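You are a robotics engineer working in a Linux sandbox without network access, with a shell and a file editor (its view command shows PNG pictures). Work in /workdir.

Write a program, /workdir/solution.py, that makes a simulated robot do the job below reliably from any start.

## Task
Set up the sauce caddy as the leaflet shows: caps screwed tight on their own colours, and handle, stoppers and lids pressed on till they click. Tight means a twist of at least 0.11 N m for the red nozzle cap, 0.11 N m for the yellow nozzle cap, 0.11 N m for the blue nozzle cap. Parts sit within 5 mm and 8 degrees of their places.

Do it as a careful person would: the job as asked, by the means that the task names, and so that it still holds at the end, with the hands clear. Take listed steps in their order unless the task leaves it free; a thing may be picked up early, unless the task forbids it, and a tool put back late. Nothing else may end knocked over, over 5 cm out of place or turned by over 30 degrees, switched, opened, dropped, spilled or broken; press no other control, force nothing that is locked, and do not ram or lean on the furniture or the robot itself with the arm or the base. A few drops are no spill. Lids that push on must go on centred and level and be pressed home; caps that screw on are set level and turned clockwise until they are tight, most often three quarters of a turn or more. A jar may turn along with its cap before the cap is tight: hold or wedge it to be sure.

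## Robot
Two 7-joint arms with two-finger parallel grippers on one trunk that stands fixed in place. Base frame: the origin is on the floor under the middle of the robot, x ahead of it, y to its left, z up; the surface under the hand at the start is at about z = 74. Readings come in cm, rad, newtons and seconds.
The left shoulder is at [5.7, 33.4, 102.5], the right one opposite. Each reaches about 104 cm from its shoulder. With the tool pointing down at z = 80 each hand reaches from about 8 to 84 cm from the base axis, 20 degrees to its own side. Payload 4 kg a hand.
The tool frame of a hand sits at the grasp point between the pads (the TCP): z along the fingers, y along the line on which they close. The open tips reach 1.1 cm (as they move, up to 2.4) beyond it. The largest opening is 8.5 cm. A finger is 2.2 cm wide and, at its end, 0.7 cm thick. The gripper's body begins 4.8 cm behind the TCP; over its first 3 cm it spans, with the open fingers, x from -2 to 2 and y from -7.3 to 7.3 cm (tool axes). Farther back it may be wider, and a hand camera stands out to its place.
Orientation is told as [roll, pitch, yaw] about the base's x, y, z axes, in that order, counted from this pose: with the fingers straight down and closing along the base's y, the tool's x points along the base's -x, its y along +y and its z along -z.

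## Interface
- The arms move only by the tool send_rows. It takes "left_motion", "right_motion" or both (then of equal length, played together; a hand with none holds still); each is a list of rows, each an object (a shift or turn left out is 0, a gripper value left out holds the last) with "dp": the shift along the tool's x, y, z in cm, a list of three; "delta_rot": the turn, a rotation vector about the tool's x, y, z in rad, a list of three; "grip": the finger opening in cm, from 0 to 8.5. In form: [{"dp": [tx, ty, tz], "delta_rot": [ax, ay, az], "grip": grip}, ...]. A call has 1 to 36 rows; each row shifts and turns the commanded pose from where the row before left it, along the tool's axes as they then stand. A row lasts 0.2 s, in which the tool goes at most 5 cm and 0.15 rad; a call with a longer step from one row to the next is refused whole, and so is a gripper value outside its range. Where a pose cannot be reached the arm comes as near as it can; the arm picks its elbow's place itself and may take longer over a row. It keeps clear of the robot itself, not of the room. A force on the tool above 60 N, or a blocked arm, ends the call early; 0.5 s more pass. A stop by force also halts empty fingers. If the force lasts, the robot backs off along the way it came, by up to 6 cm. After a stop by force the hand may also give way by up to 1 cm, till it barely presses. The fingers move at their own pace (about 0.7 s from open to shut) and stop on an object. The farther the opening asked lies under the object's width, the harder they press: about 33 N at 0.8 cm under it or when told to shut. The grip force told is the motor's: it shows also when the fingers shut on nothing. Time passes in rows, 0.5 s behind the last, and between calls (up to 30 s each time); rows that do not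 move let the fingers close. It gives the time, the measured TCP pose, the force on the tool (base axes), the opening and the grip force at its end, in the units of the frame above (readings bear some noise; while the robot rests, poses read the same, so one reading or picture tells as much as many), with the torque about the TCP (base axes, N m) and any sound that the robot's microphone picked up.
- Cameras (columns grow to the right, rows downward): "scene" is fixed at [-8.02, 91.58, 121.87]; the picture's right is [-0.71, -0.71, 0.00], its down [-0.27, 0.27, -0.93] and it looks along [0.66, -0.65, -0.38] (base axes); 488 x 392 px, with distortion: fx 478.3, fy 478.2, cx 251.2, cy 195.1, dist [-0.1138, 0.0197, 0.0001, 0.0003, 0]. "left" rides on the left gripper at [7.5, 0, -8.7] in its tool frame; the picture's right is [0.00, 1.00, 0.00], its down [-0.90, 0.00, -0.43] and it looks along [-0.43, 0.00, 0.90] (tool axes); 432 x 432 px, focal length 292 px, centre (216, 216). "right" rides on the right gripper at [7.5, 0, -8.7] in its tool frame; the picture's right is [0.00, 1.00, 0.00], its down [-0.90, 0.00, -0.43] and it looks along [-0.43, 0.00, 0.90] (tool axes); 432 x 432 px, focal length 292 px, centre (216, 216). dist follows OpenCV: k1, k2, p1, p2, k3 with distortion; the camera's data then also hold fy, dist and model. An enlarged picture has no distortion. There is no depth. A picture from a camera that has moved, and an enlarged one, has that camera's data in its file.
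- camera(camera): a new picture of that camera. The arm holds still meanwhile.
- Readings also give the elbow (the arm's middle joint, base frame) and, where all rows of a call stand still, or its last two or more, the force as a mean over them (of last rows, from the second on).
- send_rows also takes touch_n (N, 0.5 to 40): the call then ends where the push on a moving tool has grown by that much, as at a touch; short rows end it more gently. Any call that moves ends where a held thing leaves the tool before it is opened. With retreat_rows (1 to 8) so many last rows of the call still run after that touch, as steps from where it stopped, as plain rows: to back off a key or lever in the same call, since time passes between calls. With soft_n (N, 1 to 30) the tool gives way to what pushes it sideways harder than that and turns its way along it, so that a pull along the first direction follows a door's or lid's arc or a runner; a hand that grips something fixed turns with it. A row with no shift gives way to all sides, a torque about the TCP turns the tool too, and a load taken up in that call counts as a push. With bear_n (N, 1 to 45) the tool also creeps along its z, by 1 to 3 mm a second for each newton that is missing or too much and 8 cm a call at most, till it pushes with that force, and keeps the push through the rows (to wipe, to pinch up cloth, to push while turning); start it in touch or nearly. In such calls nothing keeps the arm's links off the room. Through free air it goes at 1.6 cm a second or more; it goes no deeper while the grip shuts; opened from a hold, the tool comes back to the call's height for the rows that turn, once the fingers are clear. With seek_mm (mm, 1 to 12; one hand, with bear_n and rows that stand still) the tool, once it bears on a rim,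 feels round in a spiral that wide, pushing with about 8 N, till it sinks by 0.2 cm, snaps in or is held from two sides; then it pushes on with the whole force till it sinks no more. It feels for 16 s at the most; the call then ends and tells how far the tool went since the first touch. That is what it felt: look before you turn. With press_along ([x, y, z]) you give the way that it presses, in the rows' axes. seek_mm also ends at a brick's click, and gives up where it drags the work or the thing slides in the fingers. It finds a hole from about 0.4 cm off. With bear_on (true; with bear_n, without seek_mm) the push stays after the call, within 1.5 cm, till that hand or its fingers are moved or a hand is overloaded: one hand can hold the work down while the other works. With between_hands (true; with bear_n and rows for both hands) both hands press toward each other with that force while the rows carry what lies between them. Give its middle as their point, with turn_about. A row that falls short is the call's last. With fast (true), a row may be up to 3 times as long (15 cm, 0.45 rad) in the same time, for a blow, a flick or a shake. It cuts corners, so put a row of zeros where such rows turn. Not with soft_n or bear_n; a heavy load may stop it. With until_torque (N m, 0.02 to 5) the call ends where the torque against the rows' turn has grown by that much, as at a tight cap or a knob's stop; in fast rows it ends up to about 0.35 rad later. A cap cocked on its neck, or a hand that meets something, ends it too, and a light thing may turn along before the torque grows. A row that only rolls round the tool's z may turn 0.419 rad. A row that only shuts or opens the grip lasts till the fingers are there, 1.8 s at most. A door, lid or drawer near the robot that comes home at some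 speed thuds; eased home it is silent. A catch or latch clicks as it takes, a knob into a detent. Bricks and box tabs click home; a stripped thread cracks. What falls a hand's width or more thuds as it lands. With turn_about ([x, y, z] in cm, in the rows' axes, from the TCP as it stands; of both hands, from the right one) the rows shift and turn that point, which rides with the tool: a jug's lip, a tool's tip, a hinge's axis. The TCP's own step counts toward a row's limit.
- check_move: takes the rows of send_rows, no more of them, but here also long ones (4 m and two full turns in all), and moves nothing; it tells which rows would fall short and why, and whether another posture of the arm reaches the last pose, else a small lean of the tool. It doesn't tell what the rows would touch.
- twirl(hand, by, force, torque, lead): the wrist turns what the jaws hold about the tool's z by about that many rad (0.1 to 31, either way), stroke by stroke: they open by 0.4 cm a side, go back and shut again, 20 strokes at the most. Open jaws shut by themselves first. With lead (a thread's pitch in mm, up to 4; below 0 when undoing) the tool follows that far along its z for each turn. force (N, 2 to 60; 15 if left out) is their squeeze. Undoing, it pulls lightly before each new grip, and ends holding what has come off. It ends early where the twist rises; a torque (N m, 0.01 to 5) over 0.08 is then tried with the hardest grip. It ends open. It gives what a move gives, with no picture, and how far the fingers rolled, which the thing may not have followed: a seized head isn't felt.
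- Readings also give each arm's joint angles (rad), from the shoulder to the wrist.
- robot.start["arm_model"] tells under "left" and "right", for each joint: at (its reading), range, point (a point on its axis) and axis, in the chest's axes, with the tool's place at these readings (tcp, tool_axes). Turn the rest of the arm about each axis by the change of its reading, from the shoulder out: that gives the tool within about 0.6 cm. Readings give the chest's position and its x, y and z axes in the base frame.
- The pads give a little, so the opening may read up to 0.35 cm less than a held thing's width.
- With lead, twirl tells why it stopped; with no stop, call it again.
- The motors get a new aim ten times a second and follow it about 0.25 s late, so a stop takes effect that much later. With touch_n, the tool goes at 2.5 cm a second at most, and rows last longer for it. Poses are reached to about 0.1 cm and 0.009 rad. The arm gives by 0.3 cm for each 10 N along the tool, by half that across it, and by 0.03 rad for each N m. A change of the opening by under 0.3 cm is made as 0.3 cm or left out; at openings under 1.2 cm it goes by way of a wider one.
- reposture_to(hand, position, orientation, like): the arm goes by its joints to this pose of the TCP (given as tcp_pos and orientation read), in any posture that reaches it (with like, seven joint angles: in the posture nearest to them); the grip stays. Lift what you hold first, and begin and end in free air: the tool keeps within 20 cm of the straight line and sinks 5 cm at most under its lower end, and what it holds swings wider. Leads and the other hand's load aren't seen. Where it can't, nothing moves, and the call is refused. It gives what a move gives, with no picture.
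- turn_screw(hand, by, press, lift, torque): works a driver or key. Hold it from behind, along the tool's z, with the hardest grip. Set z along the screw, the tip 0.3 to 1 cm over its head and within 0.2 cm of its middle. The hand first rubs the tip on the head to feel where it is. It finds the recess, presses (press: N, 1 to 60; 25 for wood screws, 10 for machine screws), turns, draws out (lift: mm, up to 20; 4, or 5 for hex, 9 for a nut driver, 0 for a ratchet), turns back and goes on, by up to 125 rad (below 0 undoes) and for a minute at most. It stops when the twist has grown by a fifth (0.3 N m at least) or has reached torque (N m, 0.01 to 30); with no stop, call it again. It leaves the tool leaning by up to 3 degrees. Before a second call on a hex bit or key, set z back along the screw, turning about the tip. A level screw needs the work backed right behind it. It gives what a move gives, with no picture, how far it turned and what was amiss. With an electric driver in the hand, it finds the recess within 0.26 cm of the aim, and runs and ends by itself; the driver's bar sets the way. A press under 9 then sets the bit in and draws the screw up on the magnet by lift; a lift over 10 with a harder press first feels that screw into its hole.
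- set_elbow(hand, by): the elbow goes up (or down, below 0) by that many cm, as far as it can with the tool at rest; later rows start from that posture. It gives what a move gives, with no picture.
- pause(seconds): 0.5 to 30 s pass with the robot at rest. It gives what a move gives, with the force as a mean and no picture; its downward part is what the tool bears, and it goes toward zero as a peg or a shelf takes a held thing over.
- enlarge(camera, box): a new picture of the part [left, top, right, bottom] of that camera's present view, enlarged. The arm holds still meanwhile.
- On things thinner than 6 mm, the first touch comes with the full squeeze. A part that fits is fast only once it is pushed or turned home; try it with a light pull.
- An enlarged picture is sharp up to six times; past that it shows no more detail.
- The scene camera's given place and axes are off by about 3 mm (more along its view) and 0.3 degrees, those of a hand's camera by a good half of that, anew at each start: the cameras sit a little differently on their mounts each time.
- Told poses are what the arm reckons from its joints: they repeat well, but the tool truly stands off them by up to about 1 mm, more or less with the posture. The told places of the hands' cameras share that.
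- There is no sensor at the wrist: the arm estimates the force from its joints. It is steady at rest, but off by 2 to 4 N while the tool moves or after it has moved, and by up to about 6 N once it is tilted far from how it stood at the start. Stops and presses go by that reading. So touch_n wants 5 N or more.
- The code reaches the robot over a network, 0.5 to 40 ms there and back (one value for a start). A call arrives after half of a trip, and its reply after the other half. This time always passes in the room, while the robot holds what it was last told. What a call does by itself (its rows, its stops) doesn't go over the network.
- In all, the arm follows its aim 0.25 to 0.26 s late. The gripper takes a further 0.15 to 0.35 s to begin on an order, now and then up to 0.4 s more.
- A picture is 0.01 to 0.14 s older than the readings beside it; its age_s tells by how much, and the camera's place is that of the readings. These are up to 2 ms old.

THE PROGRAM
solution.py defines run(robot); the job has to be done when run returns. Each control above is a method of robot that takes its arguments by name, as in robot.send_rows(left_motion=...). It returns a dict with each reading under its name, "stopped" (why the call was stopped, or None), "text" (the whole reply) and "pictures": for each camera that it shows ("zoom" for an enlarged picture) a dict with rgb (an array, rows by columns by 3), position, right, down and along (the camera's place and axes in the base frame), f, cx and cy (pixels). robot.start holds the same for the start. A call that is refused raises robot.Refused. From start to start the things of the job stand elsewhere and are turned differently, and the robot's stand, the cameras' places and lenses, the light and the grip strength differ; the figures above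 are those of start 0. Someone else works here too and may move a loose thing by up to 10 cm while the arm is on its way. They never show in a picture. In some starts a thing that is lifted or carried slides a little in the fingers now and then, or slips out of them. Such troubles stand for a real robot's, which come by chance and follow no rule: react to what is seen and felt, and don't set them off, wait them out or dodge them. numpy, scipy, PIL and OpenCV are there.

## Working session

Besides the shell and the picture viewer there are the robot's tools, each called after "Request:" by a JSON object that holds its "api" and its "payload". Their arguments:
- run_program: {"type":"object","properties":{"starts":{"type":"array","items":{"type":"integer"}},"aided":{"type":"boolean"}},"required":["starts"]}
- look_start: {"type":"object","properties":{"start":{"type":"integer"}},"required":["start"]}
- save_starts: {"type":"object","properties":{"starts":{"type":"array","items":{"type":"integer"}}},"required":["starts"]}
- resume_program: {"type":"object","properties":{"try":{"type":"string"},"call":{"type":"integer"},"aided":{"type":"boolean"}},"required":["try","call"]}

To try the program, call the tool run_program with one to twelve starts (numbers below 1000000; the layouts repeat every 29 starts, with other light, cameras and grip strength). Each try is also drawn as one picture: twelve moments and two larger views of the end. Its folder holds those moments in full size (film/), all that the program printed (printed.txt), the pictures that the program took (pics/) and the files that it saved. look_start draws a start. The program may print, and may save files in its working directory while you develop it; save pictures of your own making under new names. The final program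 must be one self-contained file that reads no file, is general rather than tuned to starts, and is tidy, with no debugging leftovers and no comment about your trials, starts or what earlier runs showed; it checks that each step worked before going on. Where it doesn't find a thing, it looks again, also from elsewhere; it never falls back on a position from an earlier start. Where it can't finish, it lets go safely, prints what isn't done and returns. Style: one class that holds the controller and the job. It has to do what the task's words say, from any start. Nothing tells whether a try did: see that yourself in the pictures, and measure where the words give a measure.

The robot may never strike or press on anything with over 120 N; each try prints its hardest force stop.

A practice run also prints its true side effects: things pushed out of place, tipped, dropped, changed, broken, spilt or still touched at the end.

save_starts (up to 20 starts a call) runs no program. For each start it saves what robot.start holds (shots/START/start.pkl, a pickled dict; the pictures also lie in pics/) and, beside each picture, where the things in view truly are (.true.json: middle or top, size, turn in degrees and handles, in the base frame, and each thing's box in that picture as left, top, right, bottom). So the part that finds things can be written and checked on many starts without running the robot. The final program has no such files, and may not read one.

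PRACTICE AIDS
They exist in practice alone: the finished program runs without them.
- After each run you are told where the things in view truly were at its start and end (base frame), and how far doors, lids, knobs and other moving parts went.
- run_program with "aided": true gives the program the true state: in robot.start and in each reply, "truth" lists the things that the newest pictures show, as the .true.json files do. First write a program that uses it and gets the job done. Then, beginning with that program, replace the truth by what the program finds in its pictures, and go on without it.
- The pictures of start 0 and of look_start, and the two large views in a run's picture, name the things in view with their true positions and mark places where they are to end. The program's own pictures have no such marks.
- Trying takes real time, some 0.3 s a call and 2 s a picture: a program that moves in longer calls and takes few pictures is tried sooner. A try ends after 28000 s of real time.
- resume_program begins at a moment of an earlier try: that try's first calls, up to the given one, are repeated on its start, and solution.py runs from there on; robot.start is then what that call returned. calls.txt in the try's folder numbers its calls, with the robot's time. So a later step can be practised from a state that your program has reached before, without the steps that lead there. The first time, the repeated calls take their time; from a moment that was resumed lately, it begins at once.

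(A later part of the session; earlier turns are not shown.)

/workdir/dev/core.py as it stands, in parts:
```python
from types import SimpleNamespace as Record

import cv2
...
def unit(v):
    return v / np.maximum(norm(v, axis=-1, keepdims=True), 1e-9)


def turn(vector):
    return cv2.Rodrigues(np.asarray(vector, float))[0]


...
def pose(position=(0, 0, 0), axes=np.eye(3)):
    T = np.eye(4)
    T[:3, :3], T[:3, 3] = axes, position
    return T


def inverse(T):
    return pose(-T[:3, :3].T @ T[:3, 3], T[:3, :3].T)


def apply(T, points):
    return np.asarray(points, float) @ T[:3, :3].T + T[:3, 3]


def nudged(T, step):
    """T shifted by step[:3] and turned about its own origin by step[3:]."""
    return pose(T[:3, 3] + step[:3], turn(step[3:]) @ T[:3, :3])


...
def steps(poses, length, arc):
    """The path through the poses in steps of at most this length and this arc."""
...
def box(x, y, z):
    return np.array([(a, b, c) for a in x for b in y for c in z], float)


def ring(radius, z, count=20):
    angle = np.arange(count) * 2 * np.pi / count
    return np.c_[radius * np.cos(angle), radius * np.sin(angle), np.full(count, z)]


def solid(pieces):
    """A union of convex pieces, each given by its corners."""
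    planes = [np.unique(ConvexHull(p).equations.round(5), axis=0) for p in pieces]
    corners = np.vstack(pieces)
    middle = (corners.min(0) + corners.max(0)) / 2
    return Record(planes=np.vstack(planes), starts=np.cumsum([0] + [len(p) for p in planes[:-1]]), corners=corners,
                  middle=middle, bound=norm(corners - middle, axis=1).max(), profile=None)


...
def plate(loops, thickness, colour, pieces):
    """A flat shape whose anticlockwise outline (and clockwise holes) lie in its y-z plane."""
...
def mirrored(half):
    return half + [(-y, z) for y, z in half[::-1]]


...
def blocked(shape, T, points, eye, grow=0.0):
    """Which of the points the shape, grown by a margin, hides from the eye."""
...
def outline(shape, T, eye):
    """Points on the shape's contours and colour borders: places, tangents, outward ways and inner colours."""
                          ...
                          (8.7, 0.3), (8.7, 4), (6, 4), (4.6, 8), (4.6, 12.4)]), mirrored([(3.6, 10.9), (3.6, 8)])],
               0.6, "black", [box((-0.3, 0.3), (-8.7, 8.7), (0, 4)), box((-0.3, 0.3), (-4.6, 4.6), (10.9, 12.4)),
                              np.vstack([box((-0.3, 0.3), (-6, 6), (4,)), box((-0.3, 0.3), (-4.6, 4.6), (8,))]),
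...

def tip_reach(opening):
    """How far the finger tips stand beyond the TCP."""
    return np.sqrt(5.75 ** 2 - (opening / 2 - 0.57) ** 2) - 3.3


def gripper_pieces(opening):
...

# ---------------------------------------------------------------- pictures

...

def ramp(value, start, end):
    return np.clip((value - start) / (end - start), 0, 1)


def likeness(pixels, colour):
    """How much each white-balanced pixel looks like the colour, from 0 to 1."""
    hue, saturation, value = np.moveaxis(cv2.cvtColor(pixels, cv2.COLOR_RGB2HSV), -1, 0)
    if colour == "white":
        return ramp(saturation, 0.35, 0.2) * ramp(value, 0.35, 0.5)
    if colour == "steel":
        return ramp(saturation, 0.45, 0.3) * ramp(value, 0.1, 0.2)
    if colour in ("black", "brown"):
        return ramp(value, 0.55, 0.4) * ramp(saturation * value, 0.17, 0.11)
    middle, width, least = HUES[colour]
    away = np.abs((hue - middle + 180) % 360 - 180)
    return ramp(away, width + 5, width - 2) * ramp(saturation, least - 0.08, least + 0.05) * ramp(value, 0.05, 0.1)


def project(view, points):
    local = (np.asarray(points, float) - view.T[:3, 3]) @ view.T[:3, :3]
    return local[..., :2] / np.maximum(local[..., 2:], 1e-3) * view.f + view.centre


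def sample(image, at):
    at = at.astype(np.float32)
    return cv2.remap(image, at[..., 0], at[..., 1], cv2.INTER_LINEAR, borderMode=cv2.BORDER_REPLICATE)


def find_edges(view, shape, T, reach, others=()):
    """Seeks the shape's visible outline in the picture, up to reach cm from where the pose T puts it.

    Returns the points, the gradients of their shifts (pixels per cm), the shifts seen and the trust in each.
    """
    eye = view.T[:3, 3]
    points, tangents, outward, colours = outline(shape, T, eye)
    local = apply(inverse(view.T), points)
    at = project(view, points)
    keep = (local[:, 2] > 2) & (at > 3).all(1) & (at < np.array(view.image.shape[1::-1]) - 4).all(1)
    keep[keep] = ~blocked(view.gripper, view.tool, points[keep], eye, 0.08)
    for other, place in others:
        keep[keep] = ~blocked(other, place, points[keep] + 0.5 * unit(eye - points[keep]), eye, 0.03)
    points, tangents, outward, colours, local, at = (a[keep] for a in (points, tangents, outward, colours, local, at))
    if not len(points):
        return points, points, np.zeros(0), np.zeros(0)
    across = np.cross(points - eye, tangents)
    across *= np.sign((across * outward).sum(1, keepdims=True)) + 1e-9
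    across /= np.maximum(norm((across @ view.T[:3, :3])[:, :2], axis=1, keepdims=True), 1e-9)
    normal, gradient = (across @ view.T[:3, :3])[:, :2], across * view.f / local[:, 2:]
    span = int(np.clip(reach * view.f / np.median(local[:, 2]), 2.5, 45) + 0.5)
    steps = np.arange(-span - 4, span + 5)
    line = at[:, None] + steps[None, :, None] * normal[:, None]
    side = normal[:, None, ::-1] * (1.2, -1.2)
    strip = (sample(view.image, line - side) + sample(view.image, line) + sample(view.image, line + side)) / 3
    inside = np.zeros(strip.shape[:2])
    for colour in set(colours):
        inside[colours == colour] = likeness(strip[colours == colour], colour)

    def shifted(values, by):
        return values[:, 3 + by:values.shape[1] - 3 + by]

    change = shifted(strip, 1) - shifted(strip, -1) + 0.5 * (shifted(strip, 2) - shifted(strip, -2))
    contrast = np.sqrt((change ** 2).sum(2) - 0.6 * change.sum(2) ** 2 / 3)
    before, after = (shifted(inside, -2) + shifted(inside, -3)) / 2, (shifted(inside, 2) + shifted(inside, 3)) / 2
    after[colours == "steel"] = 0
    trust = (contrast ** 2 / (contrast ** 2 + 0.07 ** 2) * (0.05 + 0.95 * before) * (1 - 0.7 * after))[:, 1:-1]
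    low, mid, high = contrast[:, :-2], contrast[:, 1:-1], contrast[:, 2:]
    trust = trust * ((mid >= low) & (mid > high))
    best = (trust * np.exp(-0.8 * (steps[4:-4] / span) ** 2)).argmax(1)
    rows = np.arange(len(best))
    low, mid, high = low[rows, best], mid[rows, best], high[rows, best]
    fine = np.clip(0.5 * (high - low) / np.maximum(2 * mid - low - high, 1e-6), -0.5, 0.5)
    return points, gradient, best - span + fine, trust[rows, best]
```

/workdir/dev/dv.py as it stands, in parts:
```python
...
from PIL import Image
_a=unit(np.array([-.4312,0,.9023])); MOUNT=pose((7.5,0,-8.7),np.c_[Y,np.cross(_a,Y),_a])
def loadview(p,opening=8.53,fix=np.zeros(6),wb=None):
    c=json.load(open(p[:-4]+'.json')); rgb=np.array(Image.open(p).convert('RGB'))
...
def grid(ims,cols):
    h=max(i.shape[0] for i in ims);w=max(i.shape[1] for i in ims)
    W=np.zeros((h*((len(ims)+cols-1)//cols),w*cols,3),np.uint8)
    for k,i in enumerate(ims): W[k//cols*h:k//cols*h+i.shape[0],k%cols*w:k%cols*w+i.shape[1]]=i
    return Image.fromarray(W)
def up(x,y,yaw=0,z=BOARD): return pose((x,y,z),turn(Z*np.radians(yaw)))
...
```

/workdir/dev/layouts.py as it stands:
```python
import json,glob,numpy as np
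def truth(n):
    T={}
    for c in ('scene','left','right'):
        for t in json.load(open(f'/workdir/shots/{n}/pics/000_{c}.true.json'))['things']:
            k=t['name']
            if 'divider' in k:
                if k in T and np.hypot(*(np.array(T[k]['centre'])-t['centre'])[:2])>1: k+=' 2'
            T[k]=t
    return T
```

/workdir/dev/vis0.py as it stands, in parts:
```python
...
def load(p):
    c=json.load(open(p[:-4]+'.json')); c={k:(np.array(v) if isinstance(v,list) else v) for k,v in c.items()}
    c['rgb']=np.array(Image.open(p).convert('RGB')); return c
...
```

View /tmp/a.png

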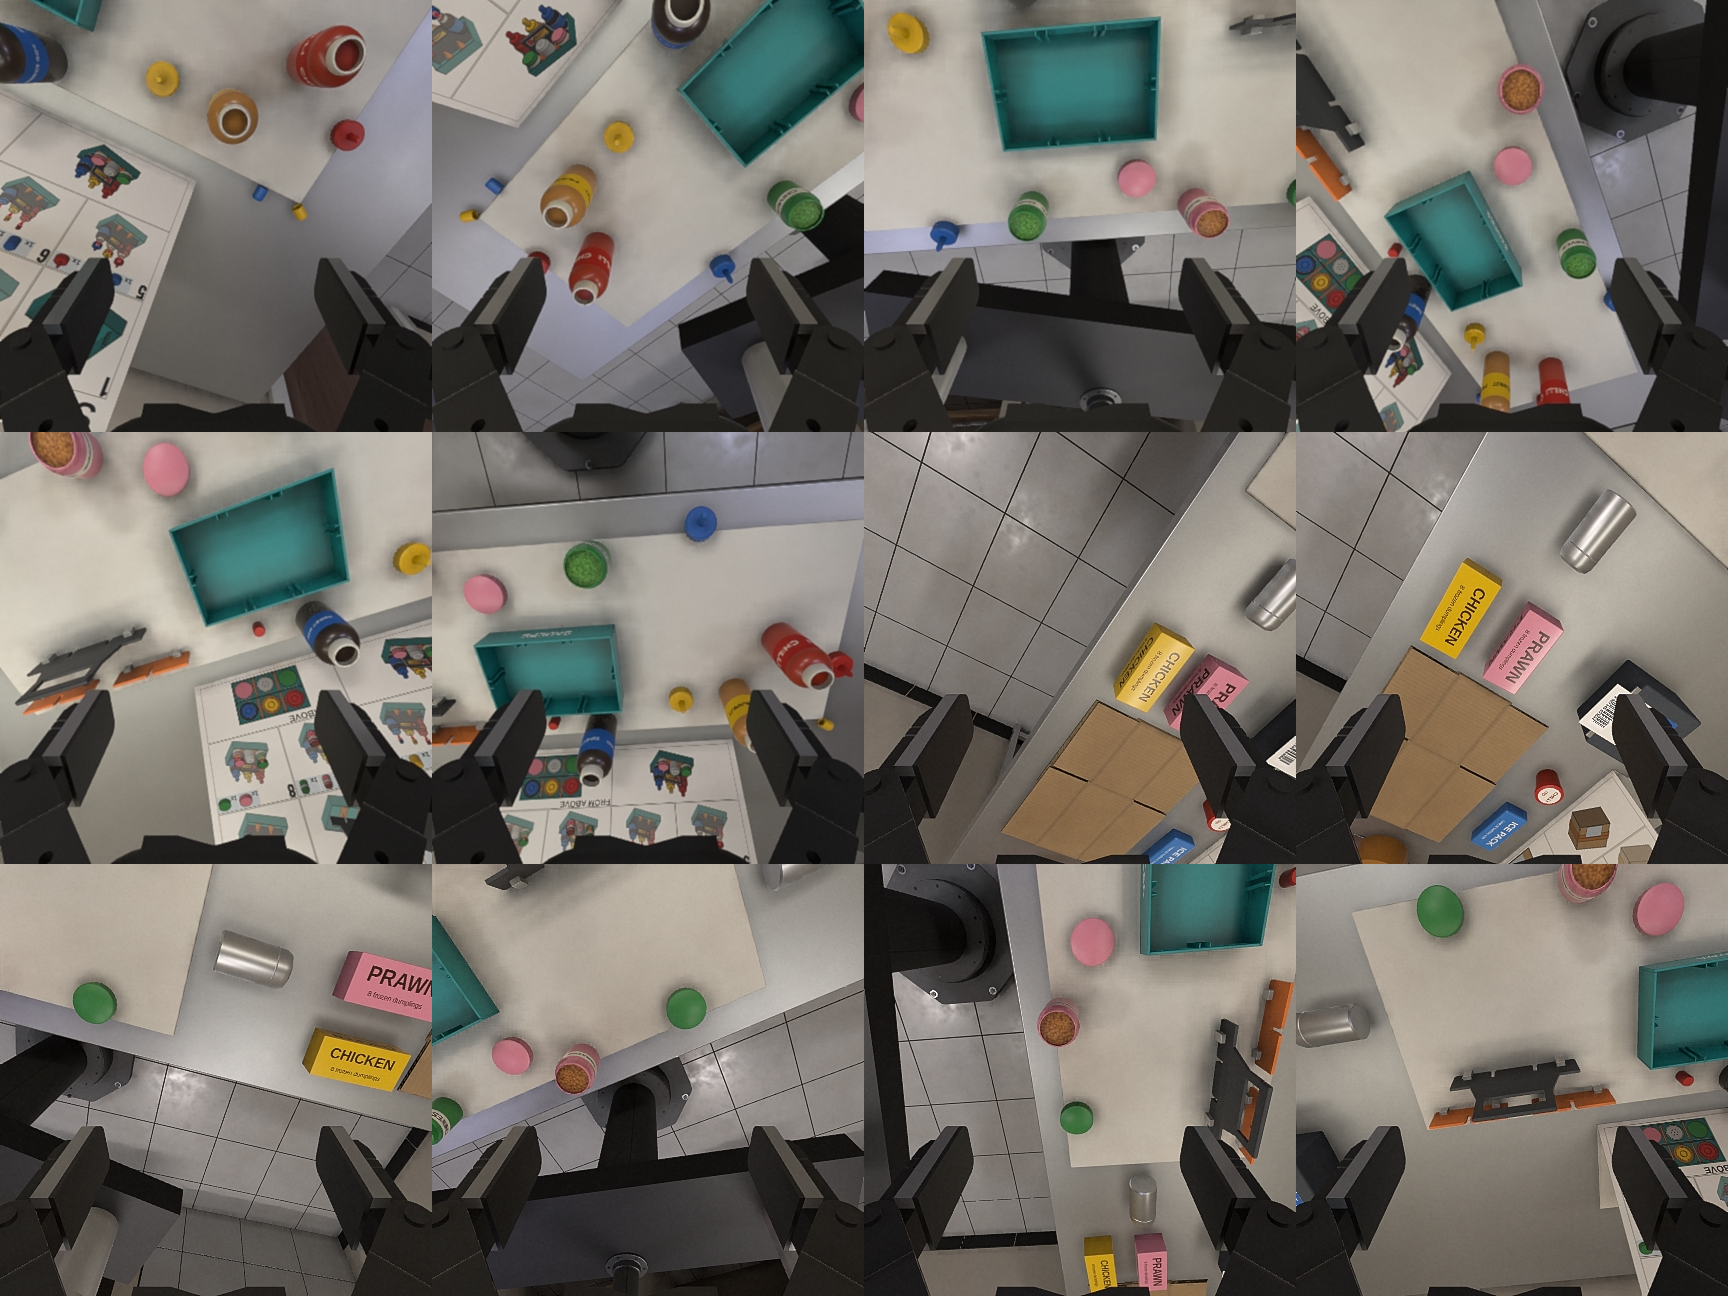

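```bash
cd /workdir; cat >> dev/dv.py <<'E'
def picview(pic,opening=8.53,fix=np.zeros(6),wb=(175,180,178.)):
    u,_,vt=np.linalg.svd(np.c_[pic['right'],pic['down'],pic['along']]); T=pose(pic['position'],u@vt)
    v=Record(T0=T,T=T@nudged(np.eye(4),fix),f=pic['f'],centre=np.array([pic['cx'],pic['cy']])-.5,rgb=pic['rgb'],tool=T@inverse(MOUNT),gripper=solid(gripper_pieces(opening)))
    v.image=(v.rgb/np.array(wb)).astype(np.float32)
    return v
def station(n):
    from layouts import truth
    t=truth(n)['black carrying handle']; return up(*t['centre'][:2],t['yaw']+90,0)
E
python3 - <<'E'
import sys,pickle; sys.path.insert(0,'dev')
from dv import *
ims=[]
for n in (1,7,14,18,15,3):
    o=pickle.load(open(f'runs/013_start{n}/survey.pkl','rb')); S=station(n)
    xs,ys=np.meshgrid(np.arange(45,-35,-.2),np.arange(95,-55,-.2),indexing='ij')
    P=apply(S,np.c_[xs.ravel(),ys.ravel(),np.full(xs.size,74.4)]); best=np.full(len(P),1e9); im=np.zeros((len(P),3),np.uint8)
    for h,r in o:
        v=picview(r['pictures'][h]); u=project(v,P); d=norm(P-v.T[:3,3],axis=1)
        ok=(u>0).all(1)&(u[:,0]<431)&(u[:,1]<np.where(abs(u[:,0]-216)<90,395,255))&(d<best)&((P-v.T[:3,3])@v.T[:3,2]>0)
        best[ok]=d[ok]; ui=u[ok].round().astype(int); im[ok]=v.rgb[ui[:,1],ui[:,0]]
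    im=im.reshape(*xs.shape,3).copy()
    for x in range(-30,45,10): cv2.putText(im,str(x),(0,int((45-x)*5)+4),0,.4,(255,255,0)); cv2.line(im,(25,(45-x)*5),(750,(45-x)*5),(255,255,0),1) if x in(20,) else 0
    for y in range(-50,95,10): cv2.putText(im,str(y),(int((95-y)*5)-8,396),0,.4,(255,255,0))
    cv2.rectangle(im,(int((95-69.5)*5),(45-9)*5),((95+17)*5,(45+23)*5),(255,0,0),1); cv2.putText(im,str(n),(30,20),0,.7,(255,0,0),2)
    ims.append(im)
grid(ims,2).save('/tmp/a.png')
E
```

```text
(no output)
```

View /tmp/a.png

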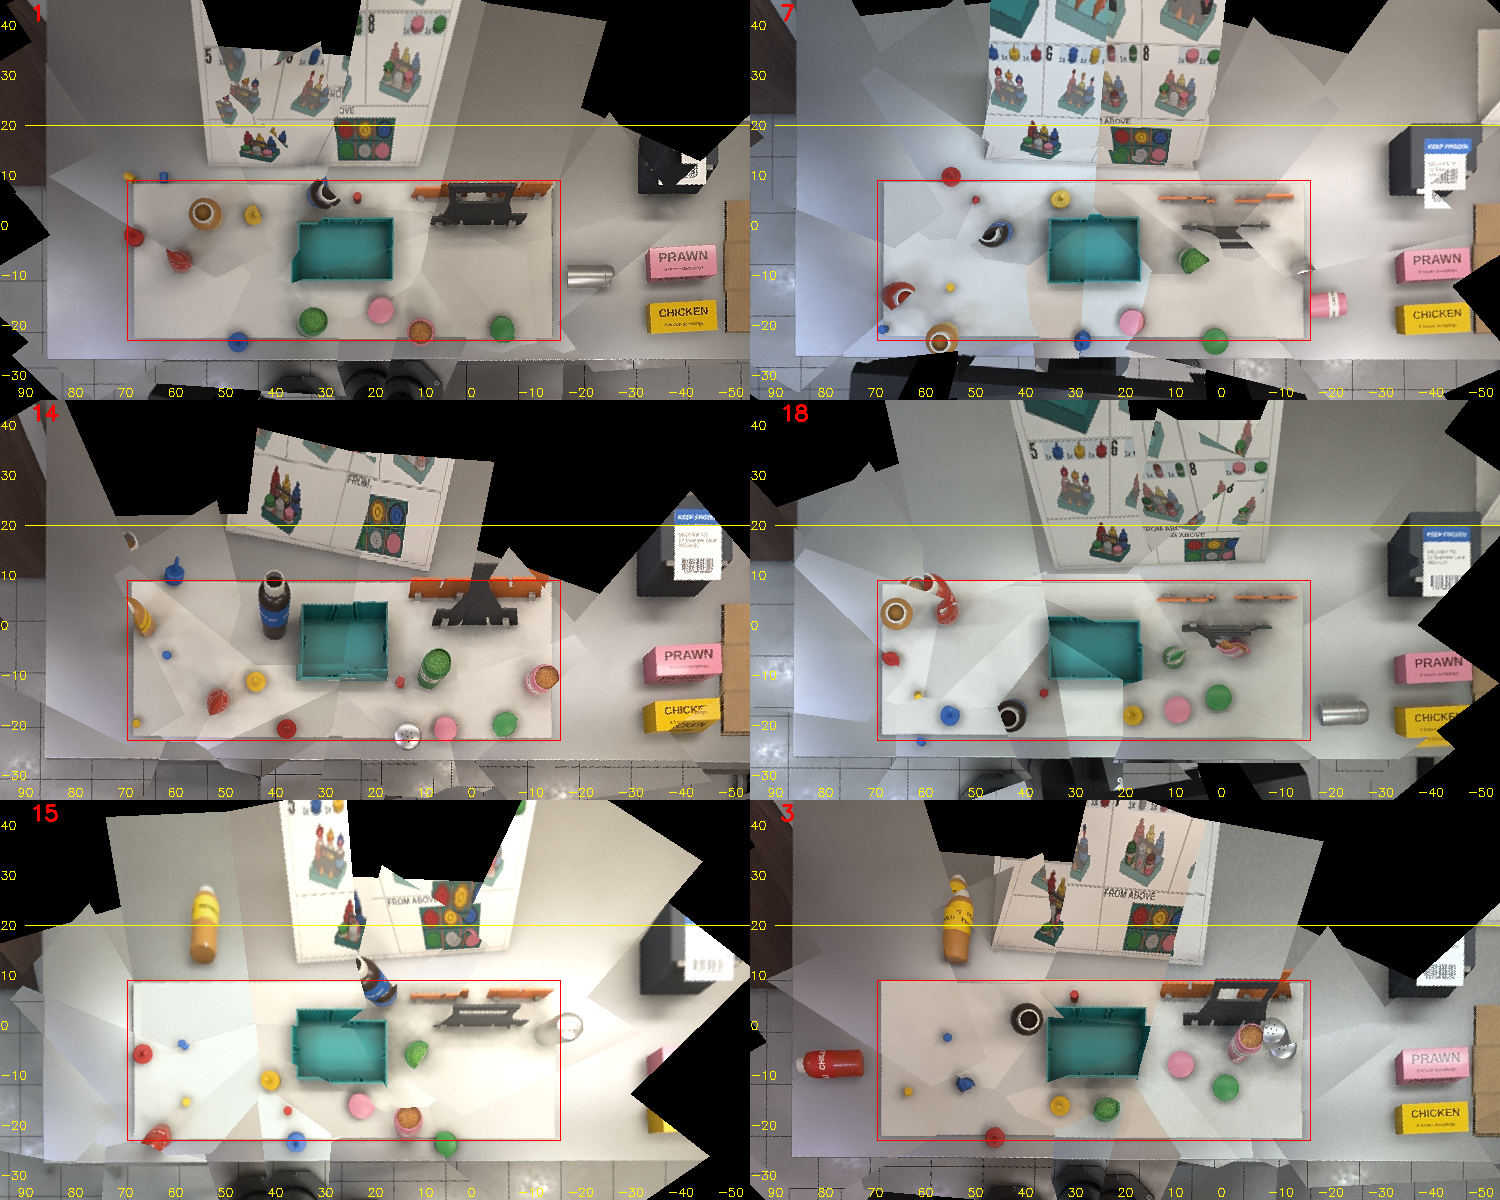

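```bash
cd /workdir
python3 - <<'E'
import sys,pickle; sys.path.insert(0,'dev')
from dv import *
from layouts import truth
from collections import defaultdict
def white(rgb):
    p=rgb[::4,::4].reshape(-1,3).astype(float); hi=p.max(1); g=p[hi-p.min(1)<.25*hi]; return np.median(g[g.sum(1)>=np.percentile(g.sum(1),60)],0)
K={'chilli sauce bottle':[('red',2.48,1,4.3),('redlabel',2.48,5,8.4),('neck',1.46,10.8,11.5)],'peanut sauce bottle':[('tan',2.48,1,4.3),('tan',2.1,9.5,10),('ylabel',2.48,5,8.4)],'sweet soy sauce bottle':[('brown',2.48,1,4.3),('brown',2.1,9.5,10),('blabel',2.48,5,8.4)],
'green topping jar':[('gjar',2.44,.8,3.2),('jlabel',2.44,3.9,4.9)],'pink topping jar':[('pjar',2.44,.8,3.2)],'steel pepper shaker':[('steel',2.28,1,7.5)],'green jar lid':[('glid',1.5,1.55,1.56)]}
for c in ('red','yellow','blue'): K[c+' nozzle cap']=[(c+'cap',1.88,.5,1.3),(c+'cap',1.1,1.84,1.85)]; K[c+' tip stopper']=[(c+'stop',.8,.6,1.4)]
for n in (1,7,14,18,15,3):
    o=pickle.load(open(f'runs/013_start{n}/survey.pkl','rb')); T=truth(n); D=defaultdict(list); W=[]
    for h,r in o:
        w=white(r['pictures'][h]['rgb']); W.append(w); v=picview(r['pictures'][h],wb=w); eye=v.T[:3,3]; hsv=cv2.cvtColor(v.image,cv2.COLOR_RGB2HSV)
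        for k,t in T.items():
            c=np.array([*t['centre'][:2],t['foot_top_z'][0]]); L=[]
            if 'divider' in k or 'handle' in k:
                S=up(*c[:2],t['yaw']+90); L=[('orange' if 'div' in k else 'black',apply(S,[(0,y,z) for y in(-3,-2,2,3) for z in(2.3,2.6)]),np.tile(S[:3,0]*np.sign((eye-c)@S[:3,0]),(8,1)))]
            elif t['tilt']==0:
                for nm,rad,a,b in K[k]:
                    d=ring(1,0,24); L.append((nm,np.vstack([c+d*rad+Z*z for z in (a,(a+b)/2,b)]),np.tile(d if b-a>.1 else d*0+Z,(3,1))))
            for nm,P,N in L:
                u=project(v,P); ok=((unit(eye-P)*N).sum(1)>.35)&(u>2).all(1)&(u<429).all(1)&~blocked(v.gripper,v.tool,P,eye,.2)
                if ok.any(): D[nm].append(sample(hsv,u[ok][None])[0])
    print(n,np.round(np.median(W[:7],0)),np.round(np.median(W[7:],0)),np.round(np.ptp(W,axis=0)))
    s=''
    for k,x in D.items():
        x=np.vstack(x); x[:,0]=(x[:,0]+40)%360-40; q=np.percentile(x,[15,50,85],axis=0)
        s+=f"{k} {q[0,0]:.0f}-{q[2,0]:.0f} s{q[0,1]*100:.0f}-{q[2,1]*100:.0f} v{q[0,2]*100:.0f}-{q[2,2]*100:.0f}; "
    print(s)
E
python3 - <<'E'
import sys,pickle; sys.path.insert(0,'/workdir/dev')
from dv import *
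o=pickle.load(open('/workdir/runs/013_start7/survey.pkl','rb'))
s=pickle.load(open('/workdir/shots/7/start.pkl','rb'))
grid([o[k][1]['pictures'][o[k][0]]['rgb'] for k in (1,5,12)]+[s['pictures']['scene']['rgb']],4).save('/tmp/a.png')
E
```

```text
1 [177. 171. 161.] [171. 162. 149.] [46. 45. 42.]
tan 29-33 s53-63 v56-82; ylabel 43-46 s75-87 v70-90; redcap -2-3 s58-75 v65-79; yellowcap 44-46 s69-81 v81-101; brown 14-202 s8-28 v21-33; blabel 217-220 s41-72 v57-79; red 5-8 s52-66 v54-70; redlabel 3-7 s41-79 v67-83; neck 27-49 s4-17 v76-89; gjar 110-126 s24-43 v42-56; jlabel 45-110 s5-19 v60-85; pjar -14--6 s28-37 v64-81; orange 21-24 s14-71 v32-82; black 195-234 s3-7 v25-30; redstop 3-7 s38-62 v31-42; glid 127-132 s39-49 v65-75; 
7 [199. 207. 213.] [205. 198. 190.] [69. 53. 38.]
red 4-8 s56-72 v55-70; redlabel 3-7 s57-77 v60-75; neck 31-48 s6-13 v80-100; tan 28-30 s46-54 v52-64; brown 15-220 s8-28 v25-44; blabel 217-222 s42-66 v50-75; yellowcap 44-45 s60-72 v91-105; yellowstop 43-44 s64-76 v66-85; bluestop 8-221 s53-67 v45-77; gjar 115-127 s13-38 v43-54; redstop 2-3 s52-66 v48-60; orange 21-22 s63-69 v59-76; black 193-222 s2-4 v26-28; jlabel 41-106 s4-13 v59-77; steel 26-54 s2-4 v62-72; 
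14 [181. 173. 164.] [185. 175. 168.] [56. 53. 46.]
tan 29-31 s53-62 v66-89; ylabel 43-46 s76-87 v75-103; bluestop 218-222 s21-63 v54-76; redcap 1-4 s56-72 v75-98; yellowcap 43-45 s68-81 v91-115; yellowstop 41-44 s40-76 v70-87; red 7-8 s44-62 v63-80; redlabel 3-7 s44-80 v71-86; neck 14-43 s7-19 v85-99; brown 16-83 s11-27 v23-38; blabel 215-221 s41-71 v58-83; gjar 114-126 s26-41 v42-63; redstop 3-5 s54-64 v42-61; jlabel 27-116 s3-13 v57-109; steel 30-231 s1-9 v60-76; black 88-231 s2-4 v27-33; pjar -16--7 s25-35 v77-96; glid 126-130 s40-49 v79-92; orange 22-23 s67-72 v60-85; 
18 [202. 207. 205.] [179. 179. 170.] [57. 61. 71.]
redcap -5-4 s48-71 v72-97; yellowstop 40-44 s28-73 v68-99; red 6-8 s45-63 v53-73; redlabel 3-5 s42-77 v68-84; tan 28-31 s47-61 v58-85; ylabel 40-46 s70-85 v70-90; brown 17-140 s8-27 v25-39; blabel 216-221 s43-71 v53-71; bluecap 218-221 s55-66 v69-90; bluestop 218-225 s18-65 v35-77; redstop 3-44 s5-61 v41-86; yellowcap 43-46 s66-80 v79-98; neck -5-46 s7-33 v78-90; orange 21-23 s62-69 v58-79; gjar 104-133 s18-43 v42-60; jlabel 37-218 s3-11 v61-81; pjar -22--15 s16-34 v38-76; glid 128-131 s42-51 v67-74; black 4-272 s6-32 v23-70; 
15 [202. 205. 206.] [244. 237. 221.] [96. 93. 82.]
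redcap 2-4 s49-74 v75-112; red 7-9 s51-69 v62-79; redlabel 4-7 s44-77 v73-90; neck 15-42 s9-26 v79-102; yellowstop 41-44 s55-75 v74-92; redstop 3-9 s33-67 v50-66; yellowcap 46-48 s57-78 v92-103; bluestop 219-223 s40-57 v53-68; orange 21-23 s61-70 v57-78; gjar 106-123 s17-38 v37-59; jlabel 44-137 s5-13 v46-85; pjar -16-4 s12-34 v66-79; steel 30-45 s5-10 v67-82; black 48-100 s1-3 v26-38; brown 21-149 s9-28 v23-37; blabel 216-221 s37-71 v52-73; 
3 [190. 176. 168.] [189. 193. 187.] [47. 47. 44.]
bluecap 219-221 s57-69 v71-85; bluestop 219-225 s13-62 v47-75; brown 14-80 s9-24 v21-31; blabel 216-224 s20-73 v32-72; yellowcap 44-45 s65-80 v83-105; yellowstop 36-44 s7-72 v62-86; redstop 3-182 s8-71 v31-66; orange 20-24 s35-71 v36-84; pjar -17--6 s23-35 v61-77; glid 128-131 s38-49 v71-81; gjar 106-125 s15-38 v40-62; jlabel 33-104 s6-21 v56-85; steel 41-171 s2-5 v59-74; black 29-269 s5-62 v19-81; 
```

View /tmp/a.png

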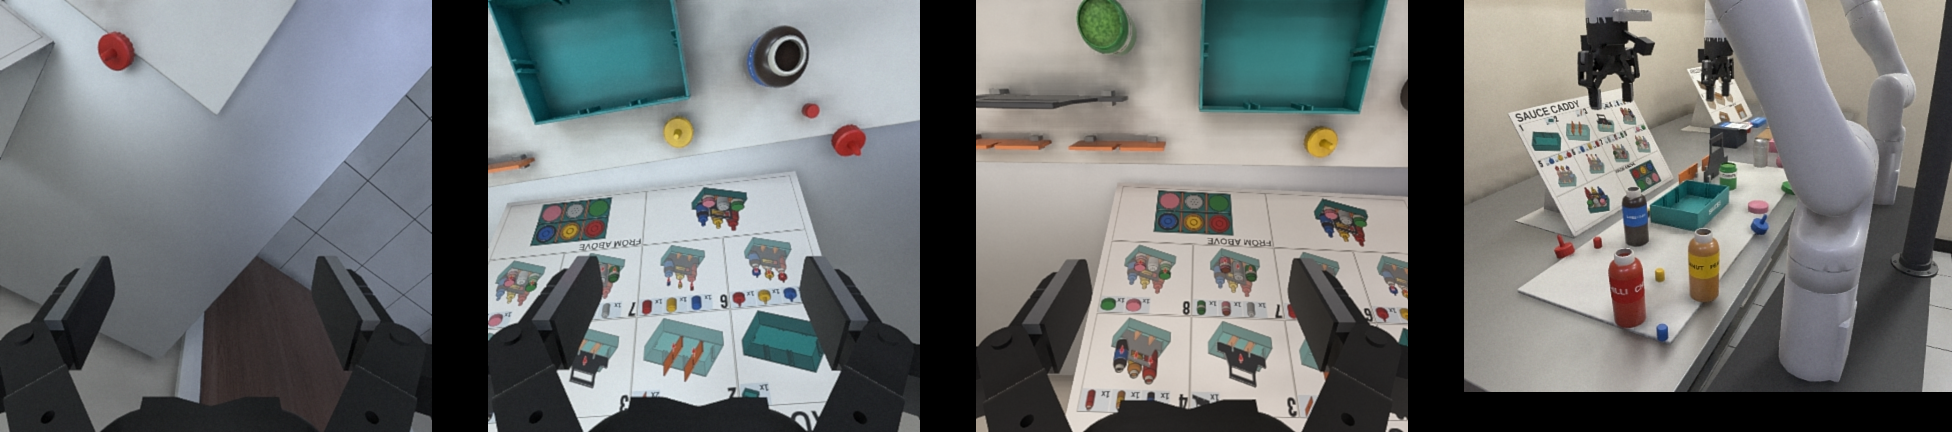

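```bash
cd /workdir; python3 - <<'E'
import sys,pickle; sys.path.insert(0,'/workdir/dev')
from dv import *
from scipy.optimize import least_squares
o=pickle.load(open('/workdir/runs/013_start7/survey.pkl','rb'))
s=pickle.load(open('/workdir/shots/7/start.pkl','rb'))['pictures']['scene']
V={k:picview(o[k][1]['pictures'][o[k][0]]) for k in (1,5,12)}
sc=Record(T=pose(s['position'],np.c_[s['right'],s['down'],s['along']]),f=s['f'],centre=np.array([s['cx'],s['cy']]))
K=np.array([[s['f'],0,s['cx']],[0,s['f'],s['cy']],[0,0,1]])
und=lambda u:cv2.undistortPoints(np.array([[u]],float),K,s['dist'],P=K)[0,0]
obs=[(V[5],(17,202),(-1,0)),(V[5],(307,172),(1,0)),(V[12],(144,185),(-1,0)),(V[1],(54,42),(1,0)),(sc,und((46,97)),(1,1)),(sc,und((168,88)),(-1,1)),(sc,und((110,234)),(1,0)),(sc,und((209,175)),(-1,0))]
def res(x):
    T=pose(x[:3],turn(Z*x[3])@turn(Y*x[4])); return np.concatenate([project(v,apply(T,(0,c[0]*x[5],c[1]*x[6])))-u for v,u,c in obs])
r=least_squares(res,[62,0,74,0,.5,21,30],loss='soft_l1'); print(r.x.round(2),r.fun.round(1))
E
```

```text
[6.201e+01 1.420e+00 7.502e+01 3.000e-02 4.200e-01 2.101e+01 3.149e+01] [  0.4   1.5   4.5   0.4  -0.4  -3.2  -0.9  -0.9   0.4   0.9  -0.6 -12.7
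  -1.2   1.2   0.3   1.4]
```

```bash
cd /workdir; python3 - <<'E'
s=open('dev/core.py').read()
s=s.replace('from types import SimpleNamespace as Record\n','from functools import lru_cache\nfrom types import SimpleNamespace as Record\n')
s=s.replace('''def solid(pieces):
    """A union of convex pieces, each given by its corners."""''','''def cloud(pieces, spacing):
    """Points about this far apart all over the surfaces of convex pieces."""
    points = []
    for piece in pieces:
        for triangle in piece[ConvexHull(piece).simplices]:
            sides = norm(triangle - np.roll(triangle, 1, 0), axis=1)
            apex, a, b = np.roll(triangle, -sides.argmin() - 1, 0)
            down, across = (np.linspace(0, 1, int(1.5 * side / spacing) + 2) for side in (sides.max(), sides.min()))
            points.append((apex + down[:, None, None] * (a - apex + across[:, None] * (b - a))).reshape(-1, 3))
    points = np.vstack([*pieces, *points])
    return points[np.unique((points / spacing).round(), axis=0, return_index=True)[1]]


def solid(pieces):
    """A union of convex pieces, each given by its corners."""''')
s=s.replace('''corners=corners,
                  middle=middle''','''pieces=pieces,
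                  corners=corners, middle=middle''').replace('''middle=middle, bound=norm(corners - middle, axis=1).max(), profile=None)''','''middle=middle, bound=norm(corners - middle, axis=1).max(), profile=None)''')
a=s.index('def tip_reach'); b=s.index('# ---------------------------------------------------------------- pictures')
s=s[:a]+'''

def slab(thickness, width, height, colour):
    return plate([mirrored([(width / 2, 0), (width / 2, height)])], thickness, colour,
                 [box((-thickness / 2, thickness / 2), (-width / 2, width / 2), (0, height))])


def tip_reach(opening):
    """How far the finger tips stand beyond the TCP."""
    return np.sqrt(5.75 ** 2 - (opening / 2 - 0.57) ** 2) - 3.3


@lru_cache(None)
def gripper(opening):
    """The hand in its tool frame: a solid that hides things from its camera, and balls that cover all of it."""
    w, tip = opening / 2, tip_reach(opening)
    knuckle = 6.9 - 0.02 * (opening - 3.8) ** 2
    finger = [box((-1.1, 1.1), (w, w + 0.7), (tip - 3.75, tip)),
              box((-0.75, 0.75), (w + 0.6, w + 1.35), (tip - 4.2, tip - 0.6)),
              np.vstack([box((-1.8, 1.8), (w + 0.2, w + 1.4), (tip - 3.8, tip - 4.8)), box((-2, 2), (0.6, 2.1), (-7.8,))]),
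              np.vstack([box((-1.35, 1.35), (w + 1.2,), (tip - 4.1,)), box((-1.35, 1.35), (w + 3.4,), (tip - 4.7, tip - 5.5)),
                         box((-1.0, 1.0), (3.0, knuckle), (-8.3,)), box((-1.0, 1.0), (knuckle + 0.3,), (tip - 9.6,))])]
    pads, links = (pieces + [p * (1, -1, 1) for p in pieces] for pieces in (finger[:2], finger[2:]))
    links.append(np.vstack([box((-1.6, 1.6), (-2, 2), (-4.8,)), box((-2, 2), (-4.3, 4.3), (-8, -10))]))
    body = [np.vstack([ring(3.8, -9.9), ring(3.8, -14), ring(4.7, -16), ring(4.7, -35)]),
            box((-5.6, -3), (-1.7, 1.7), (-8.2, -12.5)), box((6.8, 9.4), (-1.3, 1.3), (-8.7, -11.3)),
            box((3, 7.8), (-4.5, 4.5), (-13, -16))]
    shape = solid(pads + links)
    shape.balls = np.vstack([np.pad(cloud(pieces, spacing), ((0, 0), (0, 1)), constant_values=radius)
                             for pieces, spacing, radius in ((pads, 0.45, 0), (links, 0.9, 0.15), (body, 1.8, 0.5))])
    return shape


'''+s[b:]
s=s.replace('''"black", [box((-0.3, 0.3), (-8.7, 8.7)''','''"black", [box((-0.3, 0.3), (-8.7, 8.7)''').replace('\n\n\n\n\ndef slab','\n\n\ndef slab')
a=s.index('HUES = '); b=s.index('def ramp')
s=s[:a]+'''HUES = {"red": (3, 8, 0.42), "orange": (22, 4, 0.42), "tan": (31, 5, 0.35), "yellow": (45, 7, 0.45),
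        "green": (118, 26, 0.2), "teal": (183, 16, 0.25), "blue": (219, 10, 0.36), "pink": (345, 11, 0.19)}
MOUNT = pose((7.5, 0, -8.7), turn(-0.4459 * Y) @ np.c_[Y, -X, Z])


'''+s[b:]
s=s.replace('ramp(value, 0.55, 0.4) * ramp(saturation * value, 0.17, 0.11)','ramp(value, 0.52, 0.38) * ramp(saturation * value, 0.17, 0.11)')
s=s.replace('''def project(view''','''def white_of(rgb):
    """The colour of the bright, neutral surfaces in a picture."""
    pixels = rgb[::4, ::4].reshape(-1, 3).astype(float)
    grey = pixels[np.ptp(pixels, axis=1) <= np.maximum(0.25 * pixels.max(1), 1)]
    return np.maximum(np.median(grey[grey.sum(1) >= np.percentile(grey.sum(1), 60)], axis=0), 1)


def project(view''')
a=s.index('def find_edges'); b=s.index('    if not len(points):')
s=s[:a]+'''def in_sight(view, points, others):
    """Which of the points lie in the picture with neither the fingers nor other things before them."""
    eye, at = view.T[:3, 3], project(view, points)
    keep = ((points - eye) @ view.T[:3, 2] > 2) & (at > 3).all(1) & (at < len(view.image) - 4).all(1)
    keep[keep] = ~blocked(view.gripper, view.tool, points[keep], eye, 0.08)
    for other, place in others:
        if keep.any():
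            keep[keep] = ~blocked(other, place, points[keep] + 0.5 * unit(eye - points[keep]), eye, 0.03)
    return keep


def contrast_of(change):
    return np.sqrt((change ** 2).sum(-1) - 0.2 * change.sum(-1) ** 2)


def likenesses(pixels, colours):
    """The likeness of each row of pixels to its own colour."""
    like = np.zeros(pixels.shape[:2])
    for colour in set(colours):
        like[colours == colour] = likeness(pixels[colours == colour], colour)
    return like


def trust_in(contrast, inside, outside, colours):
    """How much a step in the picture looks like the border of something of these colours."""
    telling = ~np.isin(colours, ("steel", "white"))[:, None]
    return contrast ** 2 / (contrast ** 2 + 0.07 ** 2) * (0.05 + 0.95 * inside) * (1 - 0.7 * outside * telling)


def rough_match(view, shape, T, shifts, others):
    """How well the shape's outline suits the picture at each of the shifts, and how much of it is in sight."""
    points, tangents, outward, colours = outline(shape, T, view.T[:3, 3])
    keep = in_sight(view, points, others) & (np.arange(len(points)) % (len(points) // 50 + 1) == 0)
    if keep.sum() < 8:
        return np.zeros(len(shifts)), 0
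    across = unit(np.cross(points - view.T[:3, 3], tangents))[keep]
    across *= np.sign((across * outward[keep]).sum(1, keepdims=True)) * np.clip(0.08 * shape.bound, 0.25, 0.5)
    inner, outer = (sample(view.image, project(view, (points[keep] + s * across)[:, None] + shifts)) for s in (-1, 1))
    colours = colours[keep]
    trust = trust_in(contrast_of(outer - inner), likenesses(inner, colours), likenesses(outer, colours), colours)
    return trust.sum(0), keep.sum()


def find_edges(view, shape, T, reach, others):
    """Seeks the shape's visible outline in the picture, up to reach cm from where the pose T puts it.

    Returns the points, the gradients of their shifts (pixels per cm), the shifts seen and the trust in each.
    """
    eye = view.T[:3, 3]
    points, tangents, outward, colours = outline(shape, T, eye)
    keep = in_sight(view, points, others)
    points, tangents, outward, colours = (column[keep] for column in (points, tangents, outward, colours))
    local, at = apply(inverse(view.T), points), project(view, points)
'''+s[b:]
s=s.replace('''    inside = np.zeros(strip.shape[:2])
    for colour in set(colours):
        inside[colours == colour] = likeness(strip[colours == colour], colour)
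''','''    inside = likenesses(strip, colours)
''')
a=s.index('    change = shifted'); b=s.index('    low, mid, high = contrast')
s=s[:a]+'''    contrast = contrast_of(shifted(strip, 1) - shifted(strip, -1) + 0.5 * (shifted(strip, 2) - shifted(strip, -2)))
    before, after = (shifted(inside, -2) + shifted(inside, -3)) / 2, (shifted(inside, 2) + shifted(inside, 3)) / 2
    trust = trust_in(contrast, before, after, colours)[:, 1:-1]
'''+s[b:]
s=s.replace('''    steps = np.arange(-span - 4, span + 5)
    line = at[:, None] + steps[''','''    ticks = np.arange(-span - 4, span + 5)
    line = at[:, None] + ticks[''').replace('(steps[4:-4] / span)','(ticks[4:-4] / span)').replace('''    rows = np.arange(len(best))
    low, mid, high = low[rows, best], mid[rows, best], high[rows, best]''','''    low, mid, high, trust = (values[np.arange(len(best)), best] for values in (low, mid, high, trust))''').replace('trust[rows, best]','trust')
open('dev/core.py','w').write(s)
d=open('dev/dv.py').read().replace('solid(gripper_pieces(opening))','gripper(opening)').replace("_a=unit(np.array([-.4312,0,.9023])); MOUNT=pose((7.5,0,-8.7),np.c_[Y,np.cross(_a,Y),_a])\n","")
open('dev/dv.py','w').write(d)
E
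python3 - <<'E'
import sys,time; sys.path.insert(0,'/workdir/dev')
from core import *
print(MOUNT.round(4)); t=time.time(); g=gripper(5.0); print(time.time()-t,len(g.balls),np.unique(g.balls[:,3],return_counts=True))
E
```

```text
[[ 0.     -0.9022 -0.4313  7.5   ]
 [ 1.      0.      0.      0.    ]
 [ 0.     -0.4313  0.9022 -8.7   ]
 [ 0.      0.      0.      1.    ]]
0.02024364471435547 1197 (array([0.  , 0.15, 0.5 ]), array([348, 498, 351]))
```

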